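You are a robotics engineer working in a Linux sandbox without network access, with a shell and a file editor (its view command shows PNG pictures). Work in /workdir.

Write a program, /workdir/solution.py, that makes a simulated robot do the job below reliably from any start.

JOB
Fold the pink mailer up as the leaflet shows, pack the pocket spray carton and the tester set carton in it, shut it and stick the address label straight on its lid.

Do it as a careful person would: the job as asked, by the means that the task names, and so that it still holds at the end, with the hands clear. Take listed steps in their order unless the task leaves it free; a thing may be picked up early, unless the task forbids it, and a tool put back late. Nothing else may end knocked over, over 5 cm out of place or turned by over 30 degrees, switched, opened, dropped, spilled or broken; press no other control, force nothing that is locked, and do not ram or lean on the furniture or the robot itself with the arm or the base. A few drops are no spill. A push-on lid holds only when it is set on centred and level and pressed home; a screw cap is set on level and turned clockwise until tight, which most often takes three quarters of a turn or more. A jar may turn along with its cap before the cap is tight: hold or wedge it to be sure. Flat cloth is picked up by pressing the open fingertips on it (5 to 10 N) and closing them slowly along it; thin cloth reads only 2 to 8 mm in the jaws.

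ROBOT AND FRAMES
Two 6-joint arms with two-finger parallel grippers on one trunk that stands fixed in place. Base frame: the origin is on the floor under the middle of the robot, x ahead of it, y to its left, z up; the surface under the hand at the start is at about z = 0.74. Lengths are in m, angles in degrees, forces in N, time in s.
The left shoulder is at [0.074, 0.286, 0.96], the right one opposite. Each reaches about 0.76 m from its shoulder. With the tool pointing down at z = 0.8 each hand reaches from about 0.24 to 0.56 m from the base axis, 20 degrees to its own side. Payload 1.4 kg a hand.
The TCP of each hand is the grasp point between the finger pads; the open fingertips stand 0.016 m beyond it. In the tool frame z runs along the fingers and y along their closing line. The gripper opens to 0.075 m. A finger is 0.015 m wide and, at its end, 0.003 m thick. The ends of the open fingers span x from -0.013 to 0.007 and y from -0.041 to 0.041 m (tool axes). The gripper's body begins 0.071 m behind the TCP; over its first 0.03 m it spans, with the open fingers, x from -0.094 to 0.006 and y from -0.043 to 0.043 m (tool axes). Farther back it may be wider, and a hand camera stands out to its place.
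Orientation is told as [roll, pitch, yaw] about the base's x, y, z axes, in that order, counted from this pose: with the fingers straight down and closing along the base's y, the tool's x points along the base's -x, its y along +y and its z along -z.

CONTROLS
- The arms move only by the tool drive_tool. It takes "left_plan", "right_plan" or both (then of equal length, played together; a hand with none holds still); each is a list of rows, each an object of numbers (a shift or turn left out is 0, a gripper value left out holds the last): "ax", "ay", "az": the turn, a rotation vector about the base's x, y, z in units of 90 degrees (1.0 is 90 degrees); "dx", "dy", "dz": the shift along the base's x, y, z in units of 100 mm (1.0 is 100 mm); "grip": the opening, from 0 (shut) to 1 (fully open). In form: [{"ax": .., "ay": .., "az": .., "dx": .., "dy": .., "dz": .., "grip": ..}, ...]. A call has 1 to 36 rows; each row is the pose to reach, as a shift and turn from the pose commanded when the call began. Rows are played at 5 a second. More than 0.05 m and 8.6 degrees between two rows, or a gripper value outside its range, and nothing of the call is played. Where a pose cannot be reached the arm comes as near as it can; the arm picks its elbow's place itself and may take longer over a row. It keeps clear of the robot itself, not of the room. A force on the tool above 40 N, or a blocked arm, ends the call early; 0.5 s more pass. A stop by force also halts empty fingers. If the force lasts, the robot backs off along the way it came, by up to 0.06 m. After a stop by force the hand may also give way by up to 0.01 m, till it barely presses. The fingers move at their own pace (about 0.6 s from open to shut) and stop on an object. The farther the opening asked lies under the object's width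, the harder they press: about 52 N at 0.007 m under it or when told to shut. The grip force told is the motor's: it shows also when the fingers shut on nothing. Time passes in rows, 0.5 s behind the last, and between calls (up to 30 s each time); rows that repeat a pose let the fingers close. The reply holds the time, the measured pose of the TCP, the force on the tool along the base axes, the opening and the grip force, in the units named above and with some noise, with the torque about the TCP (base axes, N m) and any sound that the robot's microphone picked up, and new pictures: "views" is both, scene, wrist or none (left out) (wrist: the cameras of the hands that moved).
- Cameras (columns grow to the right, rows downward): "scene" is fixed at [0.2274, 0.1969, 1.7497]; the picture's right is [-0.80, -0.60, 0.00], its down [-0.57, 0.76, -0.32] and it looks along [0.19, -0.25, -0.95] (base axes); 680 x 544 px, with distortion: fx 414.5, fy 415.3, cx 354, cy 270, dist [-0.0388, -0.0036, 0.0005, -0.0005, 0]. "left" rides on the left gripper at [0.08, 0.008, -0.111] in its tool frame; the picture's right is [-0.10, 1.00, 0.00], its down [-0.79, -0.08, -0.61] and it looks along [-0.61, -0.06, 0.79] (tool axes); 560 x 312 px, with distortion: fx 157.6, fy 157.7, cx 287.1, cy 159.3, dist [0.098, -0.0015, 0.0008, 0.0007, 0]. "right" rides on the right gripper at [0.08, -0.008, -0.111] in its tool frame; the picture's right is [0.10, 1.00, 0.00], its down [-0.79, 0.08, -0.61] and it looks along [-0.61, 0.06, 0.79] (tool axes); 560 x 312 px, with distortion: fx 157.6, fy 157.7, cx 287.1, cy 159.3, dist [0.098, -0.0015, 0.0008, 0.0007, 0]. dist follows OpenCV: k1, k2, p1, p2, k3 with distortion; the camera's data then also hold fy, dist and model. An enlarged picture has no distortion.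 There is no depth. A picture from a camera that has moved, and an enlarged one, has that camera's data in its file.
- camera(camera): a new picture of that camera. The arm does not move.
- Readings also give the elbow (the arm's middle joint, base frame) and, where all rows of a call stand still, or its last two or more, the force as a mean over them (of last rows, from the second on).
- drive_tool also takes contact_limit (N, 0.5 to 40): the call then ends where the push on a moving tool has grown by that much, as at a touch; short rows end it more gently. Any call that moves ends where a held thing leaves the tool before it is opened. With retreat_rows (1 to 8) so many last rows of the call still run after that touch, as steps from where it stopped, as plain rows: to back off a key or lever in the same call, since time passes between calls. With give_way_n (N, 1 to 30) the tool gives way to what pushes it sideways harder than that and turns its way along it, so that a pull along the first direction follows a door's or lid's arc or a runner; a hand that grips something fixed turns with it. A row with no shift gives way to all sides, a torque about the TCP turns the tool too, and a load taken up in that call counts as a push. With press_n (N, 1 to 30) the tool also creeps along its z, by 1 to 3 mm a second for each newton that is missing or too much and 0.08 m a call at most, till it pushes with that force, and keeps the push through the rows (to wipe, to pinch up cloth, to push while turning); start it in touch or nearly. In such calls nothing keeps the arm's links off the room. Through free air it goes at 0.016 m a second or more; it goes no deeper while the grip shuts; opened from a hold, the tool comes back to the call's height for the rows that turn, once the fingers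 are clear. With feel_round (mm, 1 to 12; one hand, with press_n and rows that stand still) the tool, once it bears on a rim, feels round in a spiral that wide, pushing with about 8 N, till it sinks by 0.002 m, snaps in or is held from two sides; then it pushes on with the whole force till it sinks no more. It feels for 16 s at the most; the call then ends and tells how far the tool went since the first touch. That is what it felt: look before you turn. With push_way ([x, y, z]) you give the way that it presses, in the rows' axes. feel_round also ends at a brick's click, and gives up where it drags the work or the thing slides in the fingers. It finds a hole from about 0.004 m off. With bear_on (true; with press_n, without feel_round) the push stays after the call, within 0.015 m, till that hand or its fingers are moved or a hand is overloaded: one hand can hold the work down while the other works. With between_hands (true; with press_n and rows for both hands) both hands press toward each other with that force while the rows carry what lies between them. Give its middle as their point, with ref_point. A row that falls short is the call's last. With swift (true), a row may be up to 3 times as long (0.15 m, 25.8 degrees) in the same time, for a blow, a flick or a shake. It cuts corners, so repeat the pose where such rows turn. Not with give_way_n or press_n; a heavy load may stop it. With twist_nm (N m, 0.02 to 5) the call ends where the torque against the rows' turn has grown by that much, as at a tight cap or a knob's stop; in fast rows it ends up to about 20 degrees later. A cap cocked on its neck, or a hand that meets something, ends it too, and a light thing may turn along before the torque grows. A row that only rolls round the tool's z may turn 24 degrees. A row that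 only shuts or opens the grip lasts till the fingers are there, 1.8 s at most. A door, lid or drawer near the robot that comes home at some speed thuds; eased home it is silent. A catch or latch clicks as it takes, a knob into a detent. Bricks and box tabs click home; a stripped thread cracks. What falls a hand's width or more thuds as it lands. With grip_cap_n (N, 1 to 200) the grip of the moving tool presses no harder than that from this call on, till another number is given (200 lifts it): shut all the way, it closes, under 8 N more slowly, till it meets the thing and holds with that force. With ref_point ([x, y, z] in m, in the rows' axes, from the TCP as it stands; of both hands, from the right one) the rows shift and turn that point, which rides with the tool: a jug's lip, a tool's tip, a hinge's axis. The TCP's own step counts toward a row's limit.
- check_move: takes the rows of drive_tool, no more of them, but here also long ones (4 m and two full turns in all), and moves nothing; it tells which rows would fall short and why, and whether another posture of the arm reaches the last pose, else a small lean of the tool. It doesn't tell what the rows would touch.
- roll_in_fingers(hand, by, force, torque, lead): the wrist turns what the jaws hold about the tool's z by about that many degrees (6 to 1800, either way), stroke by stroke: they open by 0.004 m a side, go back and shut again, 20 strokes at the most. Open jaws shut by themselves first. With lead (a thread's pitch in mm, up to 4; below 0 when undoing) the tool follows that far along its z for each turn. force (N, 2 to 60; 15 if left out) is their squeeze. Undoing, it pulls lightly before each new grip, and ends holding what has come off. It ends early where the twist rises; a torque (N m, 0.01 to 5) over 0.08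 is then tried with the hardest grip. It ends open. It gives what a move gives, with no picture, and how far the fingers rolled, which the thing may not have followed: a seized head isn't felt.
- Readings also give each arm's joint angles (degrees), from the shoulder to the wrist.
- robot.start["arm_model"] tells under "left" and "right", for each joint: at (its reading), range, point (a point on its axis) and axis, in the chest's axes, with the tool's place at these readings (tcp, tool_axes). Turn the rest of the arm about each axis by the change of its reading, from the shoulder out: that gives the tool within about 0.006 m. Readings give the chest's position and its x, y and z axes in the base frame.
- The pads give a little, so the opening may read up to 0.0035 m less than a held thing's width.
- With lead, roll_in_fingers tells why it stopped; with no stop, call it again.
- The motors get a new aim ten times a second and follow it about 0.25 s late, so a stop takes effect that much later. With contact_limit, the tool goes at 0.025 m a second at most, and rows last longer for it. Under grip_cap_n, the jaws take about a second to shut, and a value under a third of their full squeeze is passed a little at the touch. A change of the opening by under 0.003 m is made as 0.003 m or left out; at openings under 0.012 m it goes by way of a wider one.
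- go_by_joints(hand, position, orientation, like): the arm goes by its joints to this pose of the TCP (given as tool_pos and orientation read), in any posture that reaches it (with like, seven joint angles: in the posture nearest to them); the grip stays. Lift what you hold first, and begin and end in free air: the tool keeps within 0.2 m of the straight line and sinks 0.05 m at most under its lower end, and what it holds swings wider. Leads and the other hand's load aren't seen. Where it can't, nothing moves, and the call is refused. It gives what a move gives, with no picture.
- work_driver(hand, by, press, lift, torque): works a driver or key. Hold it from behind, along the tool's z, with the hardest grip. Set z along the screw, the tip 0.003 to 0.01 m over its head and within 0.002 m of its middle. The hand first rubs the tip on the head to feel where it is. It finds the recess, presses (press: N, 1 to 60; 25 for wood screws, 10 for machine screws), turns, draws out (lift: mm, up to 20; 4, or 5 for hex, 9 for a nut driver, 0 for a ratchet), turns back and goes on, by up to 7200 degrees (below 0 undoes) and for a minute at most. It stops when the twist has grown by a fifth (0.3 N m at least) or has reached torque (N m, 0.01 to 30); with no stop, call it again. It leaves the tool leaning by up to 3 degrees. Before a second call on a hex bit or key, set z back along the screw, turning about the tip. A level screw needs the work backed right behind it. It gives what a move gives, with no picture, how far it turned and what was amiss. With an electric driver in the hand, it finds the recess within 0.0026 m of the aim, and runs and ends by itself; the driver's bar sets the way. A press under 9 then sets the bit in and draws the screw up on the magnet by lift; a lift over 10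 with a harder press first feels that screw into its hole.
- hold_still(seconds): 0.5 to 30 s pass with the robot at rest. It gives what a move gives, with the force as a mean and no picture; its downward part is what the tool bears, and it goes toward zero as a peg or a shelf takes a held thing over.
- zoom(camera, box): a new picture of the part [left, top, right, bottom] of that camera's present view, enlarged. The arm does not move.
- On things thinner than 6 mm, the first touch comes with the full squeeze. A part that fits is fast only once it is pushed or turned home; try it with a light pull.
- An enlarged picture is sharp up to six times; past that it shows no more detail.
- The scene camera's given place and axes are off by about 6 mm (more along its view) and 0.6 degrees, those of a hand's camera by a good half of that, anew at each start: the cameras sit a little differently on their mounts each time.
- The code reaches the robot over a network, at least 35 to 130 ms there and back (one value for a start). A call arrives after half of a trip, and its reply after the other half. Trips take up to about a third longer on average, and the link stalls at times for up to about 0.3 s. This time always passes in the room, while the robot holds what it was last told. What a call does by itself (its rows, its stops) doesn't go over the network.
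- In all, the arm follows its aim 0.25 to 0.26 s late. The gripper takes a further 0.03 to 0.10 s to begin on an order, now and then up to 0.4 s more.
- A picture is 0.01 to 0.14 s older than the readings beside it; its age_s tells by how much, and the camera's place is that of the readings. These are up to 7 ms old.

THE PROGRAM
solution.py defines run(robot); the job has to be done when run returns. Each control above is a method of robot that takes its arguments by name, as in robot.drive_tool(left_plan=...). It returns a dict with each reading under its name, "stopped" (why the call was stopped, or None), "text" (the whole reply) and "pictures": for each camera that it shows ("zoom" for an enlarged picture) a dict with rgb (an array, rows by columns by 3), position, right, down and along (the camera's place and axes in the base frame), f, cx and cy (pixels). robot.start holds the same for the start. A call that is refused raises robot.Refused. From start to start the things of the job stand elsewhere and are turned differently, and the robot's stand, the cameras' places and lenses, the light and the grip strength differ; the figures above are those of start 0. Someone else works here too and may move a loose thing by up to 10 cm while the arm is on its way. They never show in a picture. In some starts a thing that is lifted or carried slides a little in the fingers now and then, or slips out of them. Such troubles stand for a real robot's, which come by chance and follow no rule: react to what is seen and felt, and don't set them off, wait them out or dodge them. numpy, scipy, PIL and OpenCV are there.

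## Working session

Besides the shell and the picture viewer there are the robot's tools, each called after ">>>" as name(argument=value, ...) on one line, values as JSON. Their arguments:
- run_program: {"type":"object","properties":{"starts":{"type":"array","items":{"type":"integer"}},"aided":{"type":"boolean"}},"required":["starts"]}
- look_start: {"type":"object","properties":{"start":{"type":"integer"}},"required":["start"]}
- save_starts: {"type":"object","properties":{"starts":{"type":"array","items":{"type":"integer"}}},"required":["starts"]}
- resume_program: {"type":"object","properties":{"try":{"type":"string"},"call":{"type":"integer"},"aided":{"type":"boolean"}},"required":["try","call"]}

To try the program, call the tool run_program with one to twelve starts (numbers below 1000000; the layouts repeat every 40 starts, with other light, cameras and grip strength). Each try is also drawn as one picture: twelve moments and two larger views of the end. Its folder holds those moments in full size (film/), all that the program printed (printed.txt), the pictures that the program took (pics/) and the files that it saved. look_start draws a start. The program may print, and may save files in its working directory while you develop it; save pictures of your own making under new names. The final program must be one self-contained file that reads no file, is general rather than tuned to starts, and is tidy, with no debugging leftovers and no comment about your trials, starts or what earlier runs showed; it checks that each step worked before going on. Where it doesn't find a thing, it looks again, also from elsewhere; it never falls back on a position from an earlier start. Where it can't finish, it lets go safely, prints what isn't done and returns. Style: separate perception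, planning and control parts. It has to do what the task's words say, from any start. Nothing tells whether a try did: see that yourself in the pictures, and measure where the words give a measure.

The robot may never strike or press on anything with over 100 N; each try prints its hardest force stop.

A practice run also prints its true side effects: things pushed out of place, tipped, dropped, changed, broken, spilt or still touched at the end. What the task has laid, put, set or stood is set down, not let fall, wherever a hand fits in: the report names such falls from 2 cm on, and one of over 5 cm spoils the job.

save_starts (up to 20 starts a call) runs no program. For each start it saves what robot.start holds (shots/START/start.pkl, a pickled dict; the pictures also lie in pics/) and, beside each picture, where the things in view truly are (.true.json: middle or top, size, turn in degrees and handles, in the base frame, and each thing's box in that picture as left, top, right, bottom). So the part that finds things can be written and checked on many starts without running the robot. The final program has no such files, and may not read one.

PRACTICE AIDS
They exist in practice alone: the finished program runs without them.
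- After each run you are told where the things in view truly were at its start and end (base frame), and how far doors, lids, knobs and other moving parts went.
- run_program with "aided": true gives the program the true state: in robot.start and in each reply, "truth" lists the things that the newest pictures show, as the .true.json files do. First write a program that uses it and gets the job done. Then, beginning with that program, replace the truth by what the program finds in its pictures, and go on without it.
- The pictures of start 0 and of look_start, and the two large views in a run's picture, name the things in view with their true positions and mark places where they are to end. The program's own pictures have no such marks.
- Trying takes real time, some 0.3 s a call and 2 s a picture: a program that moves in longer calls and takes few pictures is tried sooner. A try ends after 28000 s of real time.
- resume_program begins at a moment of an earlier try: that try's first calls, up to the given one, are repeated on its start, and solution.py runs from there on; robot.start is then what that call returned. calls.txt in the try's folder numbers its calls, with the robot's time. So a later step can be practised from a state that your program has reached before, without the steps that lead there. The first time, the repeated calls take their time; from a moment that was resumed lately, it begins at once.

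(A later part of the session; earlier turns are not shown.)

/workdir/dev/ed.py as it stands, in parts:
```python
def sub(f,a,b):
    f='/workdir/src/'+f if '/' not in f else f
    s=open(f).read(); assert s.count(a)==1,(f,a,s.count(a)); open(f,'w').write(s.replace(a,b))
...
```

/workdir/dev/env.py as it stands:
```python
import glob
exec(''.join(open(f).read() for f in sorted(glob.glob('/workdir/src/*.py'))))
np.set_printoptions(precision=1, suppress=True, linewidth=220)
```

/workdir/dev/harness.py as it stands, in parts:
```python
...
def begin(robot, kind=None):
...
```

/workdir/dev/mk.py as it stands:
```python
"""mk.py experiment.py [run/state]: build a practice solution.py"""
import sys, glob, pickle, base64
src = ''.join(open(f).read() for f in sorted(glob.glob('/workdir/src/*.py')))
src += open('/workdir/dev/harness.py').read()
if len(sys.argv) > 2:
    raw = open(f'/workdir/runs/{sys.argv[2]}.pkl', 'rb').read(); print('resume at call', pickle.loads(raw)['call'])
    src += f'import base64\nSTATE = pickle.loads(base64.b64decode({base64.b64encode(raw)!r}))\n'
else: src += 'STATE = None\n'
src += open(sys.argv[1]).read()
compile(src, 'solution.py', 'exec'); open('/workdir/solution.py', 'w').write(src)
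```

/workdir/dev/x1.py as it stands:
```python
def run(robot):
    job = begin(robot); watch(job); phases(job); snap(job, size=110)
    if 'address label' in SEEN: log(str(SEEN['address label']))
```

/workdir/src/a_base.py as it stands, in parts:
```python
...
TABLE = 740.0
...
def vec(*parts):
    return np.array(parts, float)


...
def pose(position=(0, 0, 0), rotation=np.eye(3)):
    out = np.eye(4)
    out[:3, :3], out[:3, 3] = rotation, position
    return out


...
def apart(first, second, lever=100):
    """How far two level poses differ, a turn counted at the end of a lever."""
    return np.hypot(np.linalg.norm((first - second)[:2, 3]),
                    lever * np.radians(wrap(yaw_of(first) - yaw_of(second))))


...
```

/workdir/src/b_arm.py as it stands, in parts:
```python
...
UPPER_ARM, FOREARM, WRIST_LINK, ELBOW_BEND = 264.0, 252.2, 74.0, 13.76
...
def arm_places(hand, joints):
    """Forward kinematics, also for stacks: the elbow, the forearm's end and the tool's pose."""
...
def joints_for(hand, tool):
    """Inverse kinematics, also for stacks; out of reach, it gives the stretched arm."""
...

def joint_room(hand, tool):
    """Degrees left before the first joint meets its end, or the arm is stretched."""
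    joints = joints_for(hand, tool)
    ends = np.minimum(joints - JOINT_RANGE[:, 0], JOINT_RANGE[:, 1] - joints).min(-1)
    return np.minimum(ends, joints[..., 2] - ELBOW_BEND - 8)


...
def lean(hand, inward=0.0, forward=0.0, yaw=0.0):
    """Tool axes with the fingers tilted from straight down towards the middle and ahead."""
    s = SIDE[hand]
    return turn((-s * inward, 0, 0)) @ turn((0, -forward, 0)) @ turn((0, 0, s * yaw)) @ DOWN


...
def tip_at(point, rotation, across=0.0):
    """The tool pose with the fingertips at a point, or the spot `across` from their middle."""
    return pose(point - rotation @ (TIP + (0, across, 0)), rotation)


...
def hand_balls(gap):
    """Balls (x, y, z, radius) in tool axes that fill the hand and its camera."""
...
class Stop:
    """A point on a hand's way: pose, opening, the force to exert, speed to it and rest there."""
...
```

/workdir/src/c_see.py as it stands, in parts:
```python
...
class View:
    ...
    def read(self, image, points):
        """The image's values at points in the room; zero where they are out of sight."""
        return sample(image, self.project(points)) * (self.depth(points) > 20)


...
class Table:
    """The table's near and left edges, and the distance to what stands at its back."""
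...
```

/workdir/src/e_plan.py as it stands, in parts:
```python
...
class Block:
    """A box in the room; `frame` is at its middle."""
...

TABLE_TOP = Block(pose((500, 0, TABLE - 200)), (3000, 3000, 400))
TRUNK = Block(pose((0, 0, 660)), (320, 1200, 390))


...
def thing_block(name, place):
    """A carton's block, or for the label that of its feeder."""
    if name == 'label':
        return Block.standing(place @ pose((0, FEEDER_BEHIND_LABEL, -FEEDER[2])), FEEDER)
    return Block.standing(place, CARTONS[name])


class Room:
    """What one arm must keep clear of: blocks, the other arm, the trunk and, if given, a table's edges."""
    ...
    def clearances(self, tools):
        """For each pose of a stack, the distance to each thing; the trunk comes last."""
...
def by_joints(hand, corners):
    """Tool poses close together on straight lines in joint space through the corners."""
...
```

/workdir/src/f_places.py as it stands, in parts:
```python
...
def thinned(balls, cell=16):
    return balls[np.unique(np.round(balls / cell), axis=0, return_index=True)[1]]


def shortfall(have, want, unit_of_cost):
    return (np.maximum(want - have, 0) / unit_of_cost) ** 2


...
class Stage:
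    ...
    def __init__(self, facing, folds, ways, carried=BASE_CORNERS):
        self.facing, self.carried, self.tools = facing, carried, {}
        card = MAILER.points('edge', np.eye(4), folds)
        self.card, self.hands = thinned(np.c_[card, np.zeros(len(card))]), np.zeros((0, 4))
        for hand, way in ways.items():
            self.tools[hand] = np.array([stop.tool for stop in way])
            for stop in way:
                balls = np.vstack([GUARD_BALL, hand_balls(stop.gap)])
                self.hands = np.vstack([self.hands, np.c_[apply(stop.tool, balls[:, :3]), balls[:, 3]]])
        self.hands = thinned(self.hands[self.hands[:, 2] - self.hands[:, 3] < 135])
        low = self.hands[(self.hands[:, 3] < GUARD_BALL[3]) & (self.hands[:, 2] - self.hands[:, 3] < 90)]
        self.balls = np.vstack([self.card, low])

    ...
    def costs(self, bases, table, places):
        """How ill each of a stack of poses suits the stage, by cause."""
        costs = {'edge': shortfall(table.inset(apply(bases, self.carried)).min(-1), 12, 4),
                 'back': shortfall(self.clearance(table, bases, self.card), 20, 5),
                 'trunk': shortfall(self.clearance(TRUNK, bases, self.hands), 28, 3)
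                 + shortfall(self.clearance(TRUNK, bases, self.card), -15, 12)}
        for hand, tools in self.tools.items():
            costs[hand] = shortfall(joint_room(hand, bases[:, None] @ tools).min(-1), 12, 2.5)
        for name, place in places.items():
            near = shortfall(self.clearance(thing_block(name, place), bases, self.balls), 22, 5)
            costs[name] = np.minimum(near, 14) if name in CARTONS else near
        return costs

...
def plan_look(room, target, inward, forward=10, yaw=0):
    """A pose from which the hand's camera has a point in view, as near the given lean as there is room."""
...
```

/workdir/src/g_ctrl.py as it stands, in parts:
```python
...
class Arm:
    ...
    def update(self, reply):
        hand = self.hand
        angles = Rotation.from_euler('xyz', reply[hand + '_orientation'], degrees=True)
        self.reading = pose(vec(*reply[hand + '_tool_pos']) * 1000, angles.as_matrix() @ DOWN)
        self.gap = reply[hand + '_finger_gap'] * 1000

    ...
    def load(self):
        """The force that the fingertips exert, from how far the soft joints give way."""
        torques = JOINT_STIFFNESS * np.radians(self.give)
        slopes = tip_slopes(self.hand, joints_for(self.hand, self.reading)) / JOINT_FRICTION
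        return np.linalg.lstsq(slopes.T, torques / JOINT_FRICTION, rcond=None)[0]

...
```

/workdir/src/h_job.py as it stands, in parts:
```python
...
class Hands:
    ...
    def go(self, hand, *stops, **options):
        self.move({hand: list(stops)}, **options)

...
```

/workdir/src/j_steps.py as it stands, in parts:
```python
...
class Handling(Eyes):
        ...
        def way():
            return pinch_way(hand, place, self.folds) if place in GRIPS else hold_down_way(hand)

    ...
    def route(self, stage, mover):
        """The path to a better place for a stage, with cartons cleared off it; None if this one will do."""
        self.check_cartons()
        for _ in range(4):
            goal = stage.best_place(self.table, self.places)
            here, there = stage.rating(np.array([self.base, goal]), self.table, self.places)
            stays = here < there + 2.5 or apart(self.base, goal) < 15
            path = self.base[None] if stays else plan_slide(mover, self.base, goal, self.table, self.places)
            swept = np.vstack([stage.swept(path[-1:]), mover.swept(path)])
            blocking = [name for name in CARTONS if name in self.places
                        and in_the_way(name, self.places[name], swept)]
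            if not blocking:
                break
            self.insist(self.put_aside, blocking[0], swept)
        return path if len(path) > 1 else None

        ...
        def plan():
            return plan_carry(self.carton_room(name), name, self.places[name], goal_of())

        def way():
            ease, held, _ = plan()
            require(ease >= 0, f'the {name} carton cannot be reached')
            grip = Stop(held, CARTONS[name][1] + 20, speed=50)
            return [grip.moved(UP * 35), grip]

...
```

```bash
cd /workdir; cat > /tmp/a.py <<'E'
exec(open('/workdir/dev/env.py').read())
import pickle
S=pickle.load(open('/workdir/runs/092_start5/s15.pkl','rb'))
base=S['job']['base']; t=Table.__new__(Table); t.__dict__.update(S['table']); pl=S['job']['places']
room=Room('left',hand_balls(75),[TABLE_TOP,t]+[thing_block(n,p) for n,p in pl.items()])
tool=plan_look(room,pl['spray'][:3,3],0); print(tool, joints_for('left',tool), room.clearances(tool[None]), arm_places('left',joints_for('left',tool))[:2], S['call'])
E
python /tmp/a.py; tail -2 runs/092_start5/checks.txt | cut -c1-400
cat > dev/x3.py <<'E'
def run(robot):
    job = begin(robot); hand = 'left'; arm = job.rig[hand]
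    job.go(hand, Stop(tip_at(vec(360, 250, 900), lean(hand, 0, 10))))
    def free(tool):
        s = arm.aim.tool; way = [Stop(t, 75) for t in by_joints(hand, [joints_for(hand, s), joints_for(hand, tool)])[1:]]
        text = robot.check_move(left_plan=arm.plan(way[-1:]))['text']
        return 'ok' if 'fall short' not in text else 'B' if 'body' in text else 'j'
    for y in (330, 200, 60):
        for fwd, inw in ((0, 0), (22, 0), (10, 35)):
            out = []
            for z in (780, 830, 880, 930):
                lo, hi, why = 150, 400, ''
                for _ in range(6):
                    x = (lo + hi) / 2; r = free(tip_at(vec(x, y, z), lean(hand, inw, fwd)))
                    if r == 'ok': hi = x
                    else: lo, why = x, r
                tool = tip_at(vec(hi, y, z), lean(hand, inw, fwd))
                out.append(f'z{z}:{hi:.0f}{why} c{Room(hand, hand_balls(75), []).clearances(tool[None]).min():.0f} r{joint_room(hand, tool):.0f}')
            print(y, fwd, inw, ' | '.join(out))
E
python dev/mk.py dev/x3.py
```

```text
[[ -1.    0.    0.2 223.2]
 [  0.    1.    0.  315. ]
 [ -0.2   0.   -1.  869.2]
 [  0.    0.    0.    1. ]] [ -4.8 -19.4 145.5  43.9  90.8  -4.8] [[111.7 385.9 249.8 448.8  93.7  58.9]] (array([  -7.5,  294.3, 1209. ]), array([ 225. ,  313.9, 1113.2])) 380
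left hand would fall short: row 9, 10, 11, 12 (row 9: the arm would meet the robot's body; short by 0.02 m and 0.0 degrees; no clear posture reaches the last pose from here; it does with the tool turned by [-15.0, 0.0, -3.0] degrees about the base axes)
left hand would fall short: row 11, 12, 13, 14 (row 11: the arm would meet the robot's body; short by 0.021 m and 0.0 degrees; no clear posture reaches the last pose from here; it does with the tool turned by [-15.0, 0.0, -3.0] degrees about the base axes)
```

>>> run_program(starts=[5], aided=true)

```text
start 5: the program ran to its end; ended at 26 s after 217 calls; force stops 0; side effects: none; picture: runs/107_start5/film.png
truly, at the start (base frame, m): pink mailer middle [0.341, 0.105, 0.741], turned 132.0 degrees; pocket spray carton middle [0.327, 0.306, 0.749], turned 28.0 degrees; pink mailer inside top [0.338, 0.103, 0.742], turned 132.0 degrees; tester set carton middle [0.528, 0.297, 0.748], turned -125.0 degrees; address label middle [0.356, -0.237, 0.815], turned -92.0 degrees; pink mailer left lid wing middle [0.287, -0.075, 0.741], turned to 0.0 degrees (shut 90.0, open 0.0); pink mailer lid middle [0.221, -0.001, 0.741], turned to -0.0 degrees (shut 90.0, open 0.0); pink mailer right front ear middle [0.329, 0.237, 0.741], turned to -0.0 degrees (shut 90.0, open 0.0); pink mailer left back ear middle [0.353, -0.027, 0.741], turned to 0.0 degrees (shut 90.0, open 0.0); pink mailer back wall middle [0.28, 0.052, 0.741], turned to -0.0 degrees (shut 90.0, open 0.0); pink mailer tuck flap middle [0.165, -0.052, 0.741], turned to -0.0 degrees (shut 90.0, open 0.0); pink mailer right wall top middle [0.242, 0.216, 0.741], turned to -0.0 degrees (shut 90.0, open 0.0); pink mailer right inner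 wall middle [0.221, 0.239, 0.741], turned to -0.0 degrees (shut 90.0, open 0.0); pink mailer right outer wall middle [0.263, 0.192, 0.741], turned to -0.0 degrees (shut 90.0, open 0.0); pink mailer left outer wall middle [0.418, 0.018, 0.741], turned to -0.0 degrees (shut 90.0, open 0.0); pink mailer front wall middle [0.4, 0.159, 0.741], turned to 0.0 degrees (shut 90.0, open 0.0)
truly, at the end (base frame, m): pink mailer middle [0.341, 0.105, 0.741], turned 132.0 degrees; pocket spray carton middle [0.327, 0.306, 0.749], turned 28.0 degrees; pink mailer inside top [0.338, 0.103, 0.742], turned 132.0 degrees; tester set carton middle [0.528, 0.297, 0.748], turned -125.0 degrees; address label middle [0.356, -0.237, 0.815], turned -92.0 degrees; pink mailer right front ear middle [0.329, 0.237, 0.741], turned to -0.0 degrees (shut 90.0, open 0.0); pink mailer front wall middle [0.4, 0.159, 0.741], turned to 0.0 degrees (shut 90.0, open 0.0); pink mailer right outer wall middle [0.263, 0.192, 0.741], turned to -0.0 degrees (shut 90.0, open 0.0); pink mailer right wall top middle [0.242, 0.216, 0.741], turned to -0.0 degrees (shut 90.0, open 0.0); pink mailer left lid wing middle [0.287, -0.075, 0.741], turned to 0.0 degrees (shut 90.0, open 0.0); pink mailer right inner wall middle [0.221, 0.239, 0.741], turned to -0.0 degrees (shut 90.0, open 0.0); pink mailer lid middle [0.221, -0.001, 0.741], turned to -0.0 degrees (shut 90.0, open 0.0); pink mailer left back ear middle [0.353, -0.027, 0.741], turned to 0.0 degrees (shut 90.0, open 0.0); pink mailer back wall middle [0.28, 0.052, 0.741], turned to -0.0 degrees (shut 90.0, open 0.0); pink mailer tuck flap middle [0.165, -0.052, 0.741], turned to -0.0 degrees (shut 90.0, open 0.0); pink mailer right back ear middle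 [0.211, 0.132, 0.741], turned to 0.0 degrees (shut 90.0, open 0.0)
truly, parts that move: pink mailer left lid wing turns from 90 (shut) to 0 (open) degrees: 0 at the start, 0 to 0 on the way, 0 at the end; pink mailer lid turns from 90 (shut) to 0 (open) degrees: -0 at the start, -0 to -0 on the way, -0 at the end; pink mailer right front ear turns from 90 (shut) to 0 (open) degrees: -0 at the start, -0 to -0 on the way, -0 at the end; pink mailer left back ear turns from 90 (shut) to 0 (open) degrees: 0 at the start, 0 to 0 on the way, 0 at the end; pink mailer back wall turns from 90 (shut) to 0 (open) degrees: -0 at the start, -0 to -0 on the way, -0 at the end; pink mailer tuck flap turns from 90 (shut) to 0 (open) degrees: -0 at the start, -0 to -0 on the way, -0 at the end; pink mailer right wall top turns from 90 (shut) to 0 (open) degrees: -0 at the start, -0 to -0 on the way, -0 at the end; pink mailer right inner wall turns from 90 (shut) to 0 (open) degrees: -0 at the start, -0 to -0 on the way, -0 at the end
330 0 0 z780:201B c29 r23 | z830:216B c51 r32 | z880:205B c48 r30 | z930:154 c74 r13
330 22 0 z780:248B c-6 r12 | z830:255B c44 r21 | z880:263B c94 r31 | z930:228B c98 r31
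330 10 35 z780:271B c-2 r42 | z830:181B c3 r31 | z880:166B c2 r19 | z930:154 c50 r4
200 0 0 z780:170B c-1 r22 | z830:170B c4 r28 | z880:154 c24 r28 | z930:154 c74 r16
200 22 0 z780:244B c-6 r18 | z830:177B c1 r17 | z880:154 c23 r26 | z930:154 c73 r19
200 10 35 z780:267B c-3 r25 | z830:232B c47 r22 | z880:244B c76 r31 | z930:220B c76 r32
60 0 0 z780:353j c100 r41 | z830:373j c145 r29 | z880:377j c183 r19 | z930:373j c221 r8
60 22 0 z780:400j c89 r64 | z830:400j c107 r55 | z880:400j c138 r44 | z930:400j c178 r34
60 10 35 z780:271B c-2 r29 | z830:181B c3 r16 | z880:170B c5 r22 | z930:154 c50 r30
```

```bash
cd /workdir; grep -n "TRUNK" src/*.py | cut -c1-150; cat > /tmp/e.py <<'E'
exec(open('/workdir/dev/ed.py').read())
sub('e_plan.py', """TABLE_TOP = Block(pose((500, 0, TABLE - 200)), (3000, 3000, 400))
TRUNK = Block(pose((0, 0, 660)), (320, 1200, 390))
""", '''class Trunk(Block):
    """The robot's stand and shoulders, with the gap that it keeps from them."""

    def distance(self, points):
        shoulder = np.linalg.norm(abs(points) - (41, 300, 964), axis=-1) - 78
        return np.minimum(super().distance(points), shoulder)


TABLE_TOP = Block(pose((500, 0, TABLE - 200)), (3000, 3000, 400))
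TRUNK = Trunk(pose((0, 0, 660)), (320, 1200, 390))
''')
sub('f_places.py', "        self.hands = thinned(self.hands[self.hands[:, 2] - self.hands[:, 3] < 135])\n", "        self.hands = thinned(self.hands)\n")
sub('f_places.py', "costs[hand] = shortfall(joint_room(hand, bases[:, None] @ tools).min(-1), 12, 2.5)", "costs[hand] = shortfall(joint_room(hand, bases[:, None] @ tools, 24).min(-1), 12, 2.5)")
sub('b_arm.py', """def joint_room(hand, tool):
    \"\"\"Degrees left before the first joint meets its end, or the arm is stretched.\"\"\"
""", """def joint_room(hand, tool, least_bend=8):
    \"\"\"Degrees left before the first joint meets its end, or the arm is all but stretched.\"\"\"
""")
sub('b_arm.py', "joints[..., 2] - ELBOW_BEND - 8)", "joints[..., 2] - ELBOW_BEND - least_bend)")
sub('j_steps.py', "stays = here < there + 2.5 or apart(self.base, goal) < 15", "stays = here < there + (2.5 if apart(self.base, goal) > 15 else 25)")
E
python /tmp/e.py; time python dev/dry.py 2>&1 | cut -c1-260
```

```text
src/e_plan.py:26:TRUNK = Block(pose((0, 0, 660)), (320, 1200, 390))
src/e_plan.py:60:        found.append((TRUNK.distance(centres) - radii).min(1))
src/f_places.py:57:                 'trunk': shortfall(self.clearance(TRUNK, bases, self.hands), 28, 3)
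src/f_places.py:58:                 + shortfall(self.clearance(TRUNK, bases, self.card), -15, 12)}
 0 te>(590,225,0)c57 ~x1(420,-45,0) ~(420,45,-90)(420,45,-90) E12,10 lL60,0,-1(375,15,-90) 37s
 1 sp>(530,285,0)c28 ~x1(420,-30,-0) ~(420,45,-90)(420,45,-90) E12,10 rL60,-15,1(375,-90,-90)ri5 37s
 2 sp>(635,270,0)c59 te>(530,285,90)c21 ~x2(435,15,8) ~(390,120,-82) ~(420,15,-90) E10,12 lL60,0,-1(375,15,-90) 62s
 3 ~x1(495,-75,0)sp8 sp>(395,285,0)c21 ~(420,30,-90)(420,30,-90) E12,10 lL60,0,-1(390,30,-90) 23s
 4 ~ba10,la17x1(435,-135,-8)la17 ~(420,30,-90)(420,30,-90) E10,12 lL65,-45,1(360,-15,-82) 94s
 5 ~x2(450,-15,8)la8 sp>(530,150,90)c44 ~(375,180,-82) ~(390,45,-98) E7,12 lL60,0,-1(375,15,-90) 95s
 6 sp>(260,270,0)c38 te>(590,255,60)c54 ~x1(420,-15,0) ~(420,90,-90)(420,90,-90) E10,10 lL60,15,-1(330,-30,-90) 93s
 7 ~x1(420,-60,0) ~(345,45,-74) ~(420,-15,-90) E12,12 lL60,0,-1(375,15,-90) 50s
 8 te>(545,300,120)c52 ~x1(435,-30,0) ~(435,75,-90)(435,75,-90) E12,12 lL60,-30,1(345,-30,-82) 38s
 9 sp>(590,300,120)c48 ~x1(435,45,8) ~(435,60,-90)(435,60,-90) E10,4 lL60,-30,1(360,-15,-82) 35s
10 ~x2(435,-15,0) ~(345,90,-74)ed4 ~(420,-15,-90) E12,12 lL60,0,-1(375,15,-90) 25s
11 ~x1(420,-45,0)la12 sp>(500,285,60)c63 ~(345,135,-74) ~(405,15,-98) E12,12 lL60,0,-1(375,15,-90) 31s
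12 sp>(395,330,0)c32 ~x1(420,-30,0) ~(405,-15,-90)(405,-15,-90) E12,12 lL60,0,-1(390,30,-90) 25s
14 te>(500,315,120)c36 ~ba10x2(390,15,-0)ba10,tr34,le5,la13 ~ba31,tr9,sp9(390,150,-82)sp9 ~(420,-15,-90) E-4,12 lL60,0,-1(375,15,-90) 29s
15 ~x1(435,-30,8)te9 te>(545,285,90)c53 ~(420,90,-90) ~(420,-15,-90) E12,12 lL60,0,-1(375,15,-90) 24s
16 sp>(305,315,30)c60 ~x1(420,-15,-0) ~(420,105,-90) ~(420,-15,-90) E12,12 lL60,0,-1(375,15,-90) 26s
17 te>(515,270,0)c53 ~x2(435,-75,8)la5 ~(405,90,-82) ~(420,-15,-90) E12,12 lL60,0,-1(375,15,-90) 27s
18 ~x1(480,-45,0) sp>(515,315,0)c41 ~(405,90,-82) ~(420,60,-90) E12,10 lL70,0,-1(375,15,-90) 25s
19 ~x1(465,-15,8)la8 sp>(515,210,120)c52 ~(375,165,-82) ~(390,0,-98) E12,12 lL60,0,-1(375,15,-90) 26s
real	6m48.592s
user	5m20.470s
sys	7m24.555s
```

```bash
cd /workdir; python dev/mk.py dev/x1.py
```

```text
(no output)
```

>>> run_program(starts=[3,4,5,7,8,9], aided=true)

```text
start 3: the program ran to its end; ended at 1065 s after 516 calls; force stops 0; side effects: none; picture: runs/108_start3/film.png
truly, at the start (base frame, m): pink mailer middle [0.496, -0.137, 0.741], turned -1.0 degrees; pocket spray carton middle [0.385, 0.206, 0.749], turned 97.0 degrees; pink mailer inside top [0.496, -0.133, 0.742], turned -1.0 degrees; tester set carton middle [0.631, 0.233, 0.748], turned -146.0 degrees; address label middle [0.431, -0.392, 0.815], turned -121.0 degrees; pink mailer left inner wall middle [0.316, -0.134, 0.741], turned to -0.0 degrees (shut 90.0, open 0.0); pink mailer left lid wing middle [0.4, 0.025, 0.741], turned to 0.0 degrees (shut 90.0, open 0.0); pink mailer left wall top middle [0.347, -0.135, 0.741], turned to -0.0 degrees (shut 90.0, open 0.0); pink mailer left outer wall middle [0.379, -0.135, 0.741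], turned to -0.0 degrees (shut 90.0, open 0.0); pink mailer left back ear middle [0.39, -0.057, 0.741], turned to 0.0 degrees (shut 90.0, open 0.0); pink mailer left front ear middle [0.388, -0.214, 0.741], turned to -0.0 degrees (shut 90.0, open 0.0); pink mailer lid middle [0.498, 0.022, 0.741], turned to -0.0 degrees (shut 90.0, open 0.0); pink mailer tuck flap middle [0.499, 0.098, 0.741], turned to -0.0 degrees (shut 90.0, open 0.0); pink mailer front wall middle [0.494, -0.217, 0.741], turned to 0.0 degrees (shut 90.0, open 0.0); pink mailer back wall middle [0.497, -0.057, 0.741], turned to -0.0 degrees (shut 90.0, open 0.0); label feeder middle [0.468, -0.414, 0.777], turned -121.0 degrees
truly, at the end (base frame, m): pink mailer middle [0.506, 0.04, 0.741], turned -88.0 degrees; pocket spray carton middle [0.498, 0.041, 0.751], turned 93.0 degrees; pink mailer inside top [0.51, 0.04, 0.742], turned -88.0 degrees; tester set carton middle [0.499, 0.043, 0.769], turned 93.0 degrees; address label middle [0.431, -0.392, 0.815], turned -121.0 degrees; label feeder middle [0.468, -0.414, 0.777], turned -121.0 degrees
truly, parts that move: pink mailer left inner wall turns from 90 (shut) to 0 (open) degrees: -0 at the start, -0 to 110 on the way, 95.3 at the end; pink mailer left lid wing turns from 90 (shut) to 0 (open) degrees: 0 at the start, -0.1 to 172 on the way, 101.9 at the end; pink mailer left wall top turns from 90 (shut) to 0 (open) degrees: -0 at the start, -0.1 to 99.1 on the way, 83.9 at the end; pink mailer left outer wall turns from 90 (shut) to 0 (open) degrees: -0 at the start, -0 to 90.2 on the way, 89.6 at the end; pink mailer left back ear turns from 90 (shut) to 0 (open) degrees: 0 at the start, -6.4 to 140.1 on the way, 89.5 at the end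; pink mailer left front ear turns from 90 (shut) to 0 (open) degrees: -0 at the start, -16.3 to 141.4 on the way, 89.5 at the end; pink mailer lid turns from 90 (shut) to 0 (open) degrees: -0 at the start, -2.9 to 87.4 on the way, 54.3 at the end; pink mailer tuck flap turns from 90 (shut) to 0 (open) degrees: -0 at the start, -2.7 to 64.6 on the way, 37.3 at the end
FAIL raise_front_wall: the front wall does not stand l<1,2,-0> r<-1,-2,0> m<0,-1,0 F39/39> B=70 F=39
FAIL shut_lid l: the lid does not stay shut l<-3,-0,0> m<-5,0,-0 L52/54 w-91/102 w+91/102 T68/36> L=54
FAIL shut_lid l: the lid does not stay shut CLEAR@468(the lid does not stay shut) l<-4,-1,-0> m<-5,0,-1 L53/54 w-91/102 w+92/102 T48/37> 
FAIL shut_lid l: the lid does not stay shut CLEAR@488(the lid does not stay shut) l<-3,0,-1> m<-4,0,-0 L53/54 w-91/102 w+92/102 T49/37> 
GAVE UP in step 20: the lid does not stay shut
END t=1065 i+96 i-95 L54 t+83 t-84 T37 sp(-1,-8,-179)z11 te(-3,-7,-179)z29 la(429,-90,-33)z75

start 4: the program ran to its end; ended at 428 s after 227 calls; force stops 0; side effects: none; picture: runs/108_start4/film.png
truly, at the start (base frame, m): pink mailer middle [0.289, 0.006, 0.741], turned -83.0 degrees; pocket spray carton middle [0.242, 0.289, 0.749], turned -132.0 degrees; pink mailer inside top [0.293, 0.006, 0.742], turned -83.0 degrees; tester set carton middle [0.52, 0.275, 0.748], turned 1.0 degrees; address label middle [0.23, -0.312, 0.815], turned -67.0 degrees; pink mailer right outer wall middle [0.303, -0.11, 0.741], turned to -0.0 degrees (shut 90.0, open 0.0); pink mailer right wall top middle [0.307, -0.142, 0.741], turned to -0.0 degrees (shut 90.0, open 0.0); pink mailer left inner wall middle [0.266, 0.184, 0.741], turned to 0.0 degrees (shut 90.0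, open 0.0); pink mailer right inner wall middle [0.311, -0.173, 0.741], turned to -0.0 degrees (shut 90.0, open 0.0); pink mailer right back ear middle [0.38, -0.09, 0.741], turned to 0.0 degrees (shut 90.0, open 0.0); pink mailer left wall top middle [0.27, 0.153, 0.741], turned to -0.0 degrees (shut 90.0, open 0.0); pink mailer right front ear middle [0.224, -0.11, 0.741], turned to -0.0 degrees (shut 90.0, open 0.0); pink mailer left back ear middle [0.354, 0.121, 0.741], turned to 0.0 degrees (shut 90.0, open 0.0); pink mailer left outer wall middle [0.274, 0.121, 0.741], turned to -0.0 degrees (shut 90.0, open 0.0); pink mailer back wall middle [0.369, 0.016, 0.741], turned to -0.0 degrees (shut 90.0, open 0.0); pink mailer left lid wing middle [0.436, 0.124, 0.741], turned to 0.0 degrees (shut 90.0, open 0.0)
truly, at the end (base frame, m): pink mailer middle [0.438, -0.138, 0.751], turned -6.0 degrees; pocket spray carton middle [0.242, 0.289, 0.749], turned -132.0 degrees; pink mailer inside top [0.438, -0.134, 0.751], turned -6.0 degrees; tester set carton middle [0.52, 0.275, 0.748], turned 1.0 degrees; address label middle [0.23, -0.312, 0.815], turned -67.0 degrees; label feeder middle [0.27, -0.295, 0.777], turned -67.0 degrees; pink mailer left front ear middle [0.324, -0.204, 0.766], turned to 0.3 degrees (shut 90.0, open 0.0); pink mailer front wall middle [0.43, -0.216, 0.766], turned to 0.0 degrees (shut 90.0, open 0.0); pink mailer left wall top middle [0.29, -0.123, 0.751], turned to -0.0 degrees (shut 90.0, open 0.0); pink mailer left outer wall middle [0.322, -0.126, 0.751], turned to 0.4 degrees (shut 90.0, open 0.0); pink mailer left inner wall middle [0.259, -0.12, 0.751], turned to 0.0 degrees (shut 90.0, open 0.0); pink mailer right front ear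 middle [0.536, -0.226, 0.765], turned to 0.0 degrees (shut 90.0, open 0.0)
truly, parts that move: pink mailer right outer wall turns from 90 (shut) to 0 (open) degrees: -0 at the start, -0.1 to 0.4 on the way, 0.4 at the end; pink mailer right wall top turns from 90 (shut) to 0 (open) degrees: -0 at the start, -0.4 to -0 on the way, -0.3 at the end; pink mailer left inner wall turns from 90 (shut) to 0 (open) degrees: 0 at the start, 0 to 0 on the way, 0 at the end; pink mailer right inner wall turns from 90 (shut) to 0 (open) degrees: -0 at the start, -0 to 0.5 on the way, 0.3 at the end; pink mailer right back ear turns from 90 (shut) to 0 (open) degrees: 0 at the start, -8.6 to 0.2 on the way, -0.8 at the end; pink mailer left wall top turns from 90 (shut) to 0 (open) degrees: -0 at the start, -0 to -0 on the way, -0 at the end; pink mailer right front ear turns from 90 (shut) to 0 (open) degrees: -0 at the start, -0 to 0.1 on the way, 0 at the end; pink mailer left back ear turns from 90 (shut) to 0 (open) degrees: 0 at the start, -8.6 to 0.5 on the way, -0.8 at the end
FAIL raise_front_wall: the front wall does not stand l<3,-2,-0> r<-4,-0,-1 B79/90> m<0,0,-0 fe--13/0 F-0/0> B=66
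FAIL raise_front_wall: the front wall does not stand CLEAR@169(the front wall does not stand) l<2,-0,-0 fe--9/0> CLEAR@182(the fingers missed the card) m<2,-2,1 B54/64 F21/0> 
FAIL raise_front_wall: the front wall does not stand CLEAR@194(the front wall does not stand) l<2,-4,-0 B53/64 fe+13/0 F27/0> CLEAR@207(the fingers missed the card) m<0,-2,1 B52/64 fe+12/0 F20/0> B=64
GAVE UP in step 5: the front wall does not stand
END t=428 B64 be+-1 be--1 F0 fe+0 fe-0 i+0 i-0 L-1 o+0 o-0 t+-0 t--0 T-0 sp(-240,404,-126)z9 te(38,419,7)z8 la(-189,-195,-61)z75

start 5: the program ran to its end; ended at 595 s after 307 calls; force stops 0; side effects: none; picture: runs/108_start5/film.png
truly, at the start (base frame, m): pink mailer middle [0.341, 0.105, 0.741], turned 132.0 degrees; pocket spray carton middle [0.327, 0.306, 0.749], turned 28.0 degrees; pink mailer inside top [0.338, 0.103, 0.742], turned 132.0 degrees; tester set carton middle [0.528, 0.297, 0.748], turned -125.0 degrees; address label middle [0.356, -0.237, 0.815], turned -92.0 degrees; pink mailer left lid wing middle [0.287, -0.075, 0.741], turned to 0.0 degrees (shut 90.0, open 0.0); pink mailer lid middle [0.221, -0.001, 0.741], turned to -0.0 degrees (shut 90.0, open 0.0); pink mailer right front ear middle [0.329, 0.237, 0.741], turned to -0.0 degrees (shut 90.0, open 0.0); pink mailer left back ear middle [0.353, -0.027, 0.741], turned to 0.0 degrees (shut 90.0, open 0.0); pink mailer back wall middle [0.28, 0.052, 0.741], turned to -0.0 degrees (shut 90.0, open 0.0); pink mailer tuck flap middle [0.165, -0.052, 0.741], turned to -0.0 degrees (shut 90.0, open 0.0); pink mailer right wall top middle [0.242, 0.216, 0.741], turned to -0.0 degrees (shut 90.0, open 0.0); pink mailer right inner wall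 middle [0.221, 0.239, 0.741], turned to -0.0 degrees (shut 90.0, open 0.0); pink mailer right outer wall middle [0.263, 0.192, 0.741], turned to -0.0 degrees (shut 90.0, open 0.0); pink mailer left outer wall middle [0.418, 0.018, 0.741], turned to -0.0 degrees (shut 90.0, open 0.0); pink mailer front wall middle [0.4, 0.159, 0.741], turned to 0.0 degrees (shut 90.0, open 0.0)
truly, at the end (base frame, m): pink mailer middle [0.464, 0.045, 0.779], turned 20.0 degrees; pocket spray carton middle [0.577, 0.184, 0.749], turned -13.0 degrees; pink mailer inside top [0.463, 0.048, 0.776], turned 20.0 degrees; tester set carton middle [0.531, 0.3, 0.748], turned -127.0 degrees; address label middle [0.356, -0.237, 0.815], turned -92.0 degrees; pink mailer tuck flap middle [0.391, 0.247, 0.78], turned to 0.6 degrees (shut 90.0, open 0.0); label feeder middle [0.399, -0.238, 0.777], turned -92.0 degrees; pink mailer lid middle [0.416, 0.177, 0.764], turned to -1.1 degrees (shut 90.0, open 0.0); pink mailer left lid wing middle [0.323, 0.144, 0.764], turned to 0.2 degrees (shut 90.0, open 0.0); pink mailer right lid wing middle [0.509, 0.212, 0.764], turned to -0.1 degrees (shut 90.0, open 0.0)
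truly, parts that move: pink mailer left lid wing turns from 90 (shut) to 0 (open) degrees: 0 at the start, 0 to 0.2 on the way, 0.2 at the end; pink mailer lid turns from 90 (shut) to 0 (open) degrees: -0 at the start, -3.9 to 10 on the way, -1.1 at the end; pink mailer right front ear turns from 90 (shut) to 0 (open) degrees: -0 at the start, -0 to 4.7 on the way, 1.1 at the end; pink mailer left back ear turns from 90 (shut) to 0 (open) degrees: 0 at the start, -5.2 to 0.6 on the way, 0.6 at the end; pink mailer back wall turns from 90 (shut) to 0 (open) degrees: -0 at the start, -0.3 to 138.6 on the way, 60.1 at the end; pink mailer tuck flap turns from 90 (shut) to 0 (open) degrees: -0 at the start, -1.1 to 4.8 on the way, 0.6 at the end; pink mailer right wall top turns from 90 (shut) to 0 (open) degrees: -0 at the start, -0 to 0.4 on the way, 0.4 at the end; pink mailer right inner wall turns from 90 (shut) to 0 (open) degrees: -0 at the start, -0 to 0.2 on the way, 0.2 at the end
FAIL bring l front: the mailer is not where it was l<74,6,-10 B83/60 fe--16/0 F88/1> MOVED LOST B=67
FAIL bring l front: the fingers missed the card CLEAR@212(the mailer is not where it was) l<20,5,-3 B84/67 fe+11/1 fe--16/0 F102/1> MOVED l<17,8,2 B76/68 fe+11/1 F107/1> MOVED l<18,7,1 B77/69 fe+11/1 F105/1> B=55 F=56
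FAIL bring l front: the fingers missed the card CLEAR@250(the fingers missed the card) l<14,-5,-7 B88/61 fe+11/1 F98/26> MOVED l<3,-10,-12 B84/61 fe+13/1 F99/26> MOVED l<5,-12,-12 B83/61 fe+13/1 F104/26> B=60 F=50 fe-=4
GAVE UP in step 6: the fingers missed the card
END t=595 B60 be+0 be-1 F27 fe+1 fe-1 i+0 i-0 L-1 o+1 o-1 t+0 t--0 T1 sp(154,92,-33)z9 te(150,217,-147)z8 la(-198,-228,-112)z75

start 7: the program ran to its end; ended at 650 s after 336 calls; force stops 0; side effects: none; picture: runs/108_start7/film.png
truly, at the start (base frame, m): pink mailer middle [0.374, 0.027, 0.741], turned -110.0 degrees; pocket spray carton middle [0.369, 0.295, 0.749], turned -34.0 degrees; pink mailer inside top [0.378, 0.025, 0.742], turned -110.0 degrees; tester set carton middle [0.517, 0.297, 0.748], turned -145.0 degrees; address label middle [0.433, -0.366, 0.815], turned -95.0 degrees; pink mailer left front ear middle [0.335, 0.153, 0.741], turned to -0.0 degrees (shut 90.0, open 0.0); pink mailer left wall top middle [0.424, 0.167, 0.741], turned to -0.0 degrees (shut 90.0, open 0.0); pink mailer left inner wall middle [0.434, 0.196, 0.741], turned to -0.0 degrees (shut 90.0, open 0.0); pink mailer left outer wall middle [0.413, 0.136, 0.741], turned to -0.0 degrees (shut 90.0, open 0.0); pink mailer right front ear middle [0.264, -0.047, 0.741], turned to -0.0 degrees (shut 90.0, open 0.0); pink mailer right wall top middle [0.324, -0.114, 0.741], turned to -0.0 degrees (shut 90.0, open 0.0); pink mailer right outer wall middle [0.335, -0.083, 0.741], turned to -0.0 degrees (shut 90.0, open 0.0); pink mailer right inner wall middle [0.314, -0.143, 0.741], turned to -0.0 degrees (shut 90.0, open 0.0); pink mailer front wall middle [0.298, 0.053, 0.741],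 turned to 0.0 degrees (shut 90.0, open 0.0); pink mailer left back ear middle [0.484, 0.101, 0.741], turned to 0.0 degrees (shut 90.0, open 0.0); pink mailer right back ear middle [0.413, -0.1, 0.741], turned to 0.0 degrees (shut 90.0, open 0.0)
truly, at the end (base frame, m): pink mailer middle [0.341, 0.055, 0.741], turned -76.0 degrees; pocket spray carton middle [0.369, 0.295, 0.749], turned -34.0 degrees; pink mailer inside top [0.344, 0.056, 0.742], turned -76.0 degrees; tester set carton middle [0.517, 0.297, 0.748], turned -145.0 degrees; address label middle [0.433, -0.366, 0.815], turned -95.0 degrees; label feeder middle [0.476, -0.369, 0.777], turned -95.0 degrees; pink mailer left inner wall middle [0.296, 0.229, 0.742], turned to -0.0 degrees (shut 90.0, open 0.0); pink mailer left lid wing middle [0.381, 0.167, 0.849], turned to 0.0 degrees (shut 90.0, open 0.0); pink mailer left wall top middle [0.304, 0.199, 0.742], turned to -0.0 degrees (shut 90.0, open 0.0); pink mailer left back ear middle [0.368, 0.172, 0.769], turned to -0.0 degrees (shut 90.0, open 0.0); pink mailer left outer wall middle [0.312, 0.168, 0.741], turned to 0.3 degrees (shut 90.0, open 0.0); pink mailer left front ear middle [0.247, 0.141, 0.762], turned to -0.1 degrees (shut 90.0, open 0.0); pink mailer tuck flap middle [0.414, 0.074, 0.924], turned to 0.1 degrees (shut 90.0, open 0.0); pink mailer lid middle [0.405, 0.072, 0.849], turned to 1.3 degrees (shut 90.0, open 0.0)
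truly, parts that move: pink mailer left front ear turns from 90 (shut) to 0 (open) degrees: -0 at the start, -0.1 to 0.9 on the way, -0.1 at the end; pink mailer left wall top turns from 90 (shut) to 0 (open) degrees: -0 at the start, -0 to -0 on the way, -0 at the end; pink mailer left inner wall turns from 90 (shut) to 0 (open) degrees: -0 at the start, -0 to -0 on the way, -0 at the end; pink mailer left outer wall turns from 90 (shut) to 0 (open) degrees: -0 at the start, -0 to 1.3 on the way, 0.3 at the end; pink mailer right front ear turns from 90 (shut) to 0 (open) degrees: -0 at the start, -0 to 127.1 on the way, 74.6 at the end; pink mailer right wall top turns from 90 (shut) to 0 (open) degrees: -0 at the start, -4.1 to 18.7 on the way, 11.4 at the end; pink mailer right outer wall turns from 90 (shut) to 0 (open) degrees: -0 at the start, -0.1 to 91 on the way, 51.3 at the end; pink mailer right inner wall turns from 90 (shut) to 0 (open) degrees: -0 at the start, -0 to 111.9 on the way, 65.7 at the end
FAIL roll_side_wall r: a side wall does not stay up r<-0,-2,1 fe+95/74 fe--11/-0 F124/48> m<1,2,1 fe+95/75 fe--11/-0 F124/50 o+50/51 t+50/19 i+50/65> F=50 i+=65 o+=51 t+=19
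FAIL roll_side_wall r: a side wall does not stay up CLEAR@248(a side wall does not stay up) l<-1,-4,-1 fe+95/75 fe--11/-0 F124/48 t+50/19 i+50/65> MOVED l<-2,-2,-0 fe+95/75 fe--11/-0 F124/48 t+50/19 i+50/65> r<1,-1,1 fe+95/74 fe--11/-0 F124/48 t+50/19 i+50/65> !!STOP@285(stopped in row 4 (right hand): the held thing left the tool; the comma) m<3,-0,1 fe+95/75 fe--11/-0 F124/48 o+50/51 t+50/13 i+50/65> F=48 t+=13
FAIL roll_side_wall r: a side wall does not stay up CLEAR@290(a side wall does not stay up) l<-1,-3,0 fe+95/75 fe--11/-0 F124/48 t+50/13 i+50/65> r<1,-3,-0 fe+95/74 fe--11/-0 F124/48 t+50/13 i+50/65> !!STOP@320(stopped in row 4 (right hand): the held thing left the tool; the comma) m<1,-3,-1 fe+95/75 fe--11/-0 F124/48 o+50/52 t+50/11 i+50/66> L=4
GAVE UP in step 8: a side wall does not stay up
END t=650 B81 be--0 F48 fe+75 fe--0 i+66 i--0 L1 o+51 o-0 t+11 t--0 T0 sp(-226,85,42)z9 te(-192,229,-69)z8 la(431,-13,-19)z75

start 8: the program ran to its end; ended at 1057 s after 520 calls; force stops 0; side effects: none; picture: runs/108_start8/film.png
truly, at the start (base frame, m): pink mailer middle [0.373, -0.042, 0.741], turned -104.0 degrees; pocket spray carton middle [0.312, 0.27, 0.749], turned -3.0 degrees; pink mailer inside top [0.377, -0.043, 0.742], turned -104.0 degrees; tester set carton middle [0.465, 0.223, 0.748], turned -25.0 degrees; address label middle [0.395, -0.377, 0.815], turned -66.0 degrees; pink mailer right front ear middle [0.271, -0.127, 0.741], turned to -0.0 degrees (shut 90.0, open 0.0); pink mailer right outer wall middle [0.345, -0.156, 0.741], turned to -0.0 degrees (shut 90.0, open 0.0); pink mailer right wall top middle [0.337, -0.187, 0.741], turned to -0.0 degrees (shut 90.0, open 0.0); pink mailer right inner wall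 middle [0.33, -0.217, 0.741], turned to -0.0 degrees (shut 90.0, open 0.0); pink mailer front wall middle [0.295, -0.023, 0.741], turned to 0.0 degrees (shut 90.0, open 0.0); pink mailer right back ear middle [0.424, -0.165, 0.741], turned to 0.0 degrees (shut 90.0, open 0.0); pink mailer back wall middle [0.451, -0.062, 0.741], turned to -0.0 degrees (shut 90.0, open 0.0); pink mailer left front ear middle [0.321, 0.08, 0.741], turned to -0.0 degrees (shut 90.0, open 0.0); pink mailer right lid wing middle [0.505, -0.176, 0.741], turned to 0.0 degrees (shut 90.0, open 0.0); pink mailer left outer wall middle [0.4, 0.071, 0.741], turned to -0.0 degrees (shut 90.0, open 0.0); pink mailer left wall top middle [0.408, 0.102, 0.741], turned to -0.0 degrees (shut 90.0, open 0.0)
truly, at the end (base frame, m): pink mailer middle [0.384, -0.03, 0.741], turned -79.0 degrees; address label middle [0.392, -0.049, 0.799], turned -79.0 degrees; label feeder middle [0.435, -0.36, 0.777], turned -66.0 degrees; pink mailer right wall top middle [0.4, -0.114, 0.8], turned to 85.1 degrees (shut 90.0, open 0.0); pink mailer right front ear middle [0.371, -0.119, 0.769], turned to 89.4 degrees (shut 90.0, open 0.0); pink mailer right outer wall middle [0.4, -0.116, 0.771], turned to 89.5 degrees (shut 90.0, open 0.0); pink mailer right inner wall middle [0.399, -0.11, 0.772], turned to 94.2 degrees (shut 90.0, open 0.0); pink mailer right lid wing middle [0.398, -0.104, 0.776], turned to 97.4 degrees (shut 90.0, open 0.0)
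truly, parts that move: pink mailer right front ear turns from 90 (shut) to 0 (open) degrees: -0 at the start, -14 to 142.1 on the way, 89.4 at the end; pink mailer right outer wall turns from 90 (shut) to 0 (open) degrees: -0 at the start, -0 to 90 on the way, 89.5 at the end; pink mailer right wall top turns from 90 (shut) to 0 (open) degrees: -0 at the start, -0 to 86 on the way, 85.1 at the end; pink mailer right inner wall turns from 90 (shut) to 0 (open) degrees: -0 at the start, -0.1 to 108.3 on the way, 94.2 at the end; pink mailer front wall turns from 90 (shut) to 0 (open) degrees: 0 at the start, 0 to 142.9 on the way, 89.4 at the end; pink mailer right back ear turns from 90 (shut) to 0 (open) degrees: 0 at the start, -7.8 to 151.3 on the way, 89.4 at the end; pink mailer back wall turns from 90 (shut) to 0 (open) degrees: -0 at the start, -0.1 to 139.9 on the way, 91 at the end; pink mailer left front ear turns from 90 (shut) to 0 (open) degrees: -0 at the start, -14 to 140.9 on the way, 89.4 at the end
FAIL pack spray: the spray carton cannot be reached l<1,-2,-0> sp<-1,3,-1> MOVED sp<-2,4,-0> 
END t=1057 i+94 i-95 t+85 t-84 sp(5,-4,-1)z11 te(6,-12,-1)z29 la(20,4,0)z59

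start 9: the program ran to its end; ended at 669 s after 322 calls; force stops 0; side effects: none; picture: runs/108_start9/film.png
truly, at the start (base frame, m): pink mailer middle [0.474, -0.018, 0.741], turned 76.0 degrees; pocket spray carton middle [0.376, 0.257, 0.749], turned 57.0 degrees; pink mailer inside top [0.47, -0.017, 0.742], turned 76.0 degrees; tester set carton middle [0.226, 0.242, 0.748], turned 61.0 degrees; address label middle [0.275, -0.26, 0.815], turned -78.0 degrees; pink mailer left lid wing middle [0.294, -0.074, 0.741], turned to 0.0 degrees (shut 90.0, open 0.0); pink mailer left back ear middle [0.371, -0.102, 0.741], turned to 0.0 degrees (shut 90.0, open 0.0); label feeder middle [0.317, -0.251, 0.777], turned -78.0 degrees; pink mailer left wall top middle [0.437, -0.162, 0.741], turned to -0.0 degrees (shut 90.0, open 0.0); pink mailer left outer wall middle [0.445, -0.131, 0.741], turned to -0.0 degrees (shut 90.0, open 0.0); pink mailer lid middle [0.319, 0.021, 0.741], turned to -0.0 degrees (shut 90.0, open 0.0); pink mailer left inner wall middle [0.429, -0.193, 0.741], turned to -0.0 degrees (shut 90.0, open 0.0); pink mailer back wall middle [0.395, 0.002, 0.741], turned to -0.0 degrees (shut 90.0, open 0.0); pink mailer tuck flap middle [0.246, 0.04, 0.741], turned to -0.0 degrees (shut 90.0, open 0.0); pink mailer right lid wing middle [0.343, 0.117, 0.741], turned to 0.0 degrees (shut 90.0, open 0.0); pink mailer left front ear middle [0.523, -0.141, 0.741], turned to -0.0 degrees (shut 90.0, open 0.0)
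truly, at the end (base frame, m): pink mailer middle [0.442, 0.114, 0.744], turned -94.0 degrees; pocket spray carton middle [0.582, 0.321, 0.749], turned 0.0 degrees; pink mailer inside top [0.446, 0.113, 0.745], turned -94.0 degrees; tester set carton middle [0.247, 0.289, 0.748], turned 100.0 degrees; address label middle [0.275, -0.26, 0.815], turned -78.0 degrees; label feeder middle [0.317, -0.251, 0.777], turned -78.0 degrees
truly, parts that move: pink mailer left lid wing turns from 90 (shut) to 0 (open) degrees: 0 at the start, 0 to 0.4 on the way, 0.3 at the end; pink mailer left back ear turns from 90 (shut) to 0 (open) degrees: 0 at the start, -3.9 to 0.4 on the way, -0 at the end; pink mailer left wall top turns from 90 (shut) to 0 (open) degrees: -0 at the start, -0.1 to -0 on the way, -0.1 at the end; pink mailer left outer wall turns from 90 (shut) to 0 (open) degrees: -0 at the start, -0 to 1.2 on the way, 0.5 at the end; pink mailer lid turns from 90 (shut) to 0 (open) degrees: -0 at the start, -1.2 to 11.2 on the way, -0.5 at the end; pink mailer left inner wall turns from 90 (shut) to 0 (open) degrees: -0 at the start, -0 to -0 on the way, -0 at the end; pink mailer back wall turns from 90 (shut) to 0 (open) degrees: -0 at the start, -0.1 to 137.9 on the way, 66.8 at the end; pink mailer tuck flap turns from 90 (shut) to 0 (open) degrees: -0 at the start, -1.1 to 3.5 on the way, -0 at the end
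FAIL raise_back_wall: the back wall does not stand r<-1,-1,-0> l<-1,2,-0> CLEAR@122(the fingers missed the card) m<-0,0,-0 B-0/0> 
FAIL fold_ears r: the fingers missed the card r<5,60,-23 B91/64 fe--8/0 F127/75> m<-3,60,-24 B87/65 fe+85/-21 fe--11/0 F126/80> l<-2,41,17 B89/67 fe+85/-21 fe--11/0 F126/45> B=67 F=45 fe+=-21
FAIL fold_ears r: the fingers missed the card CLEAR@265(the fingers missed the card) l<1,41,18 B88/67 fe+85/-21 fe--11/0 F126/45> 
FAIL fold_ears r: the fingers missed the card CLEAR@282(the fingers missed the card) l<3,38,17 B87/67 fe+85/-21 fe--11/0 F126/45> 
FAIL fold_ears r: the fingers missed the card CLEAR@297(the fingers missed the card) l<3,31,15 B84/67 fe+85/-21 fe--11/0 F126/45> 
GAVE UP in step 7: the fingers missed the card
END t=668 B67 be+-0 be--0 F45 fe+-21 fe-0 i+1 i--0 L-0 o+0 o-0 t+1 t--0 T-0 sp(-216,125,94)z9 te(-161,-207,-166)z8 la(385,-141,16)z75
```

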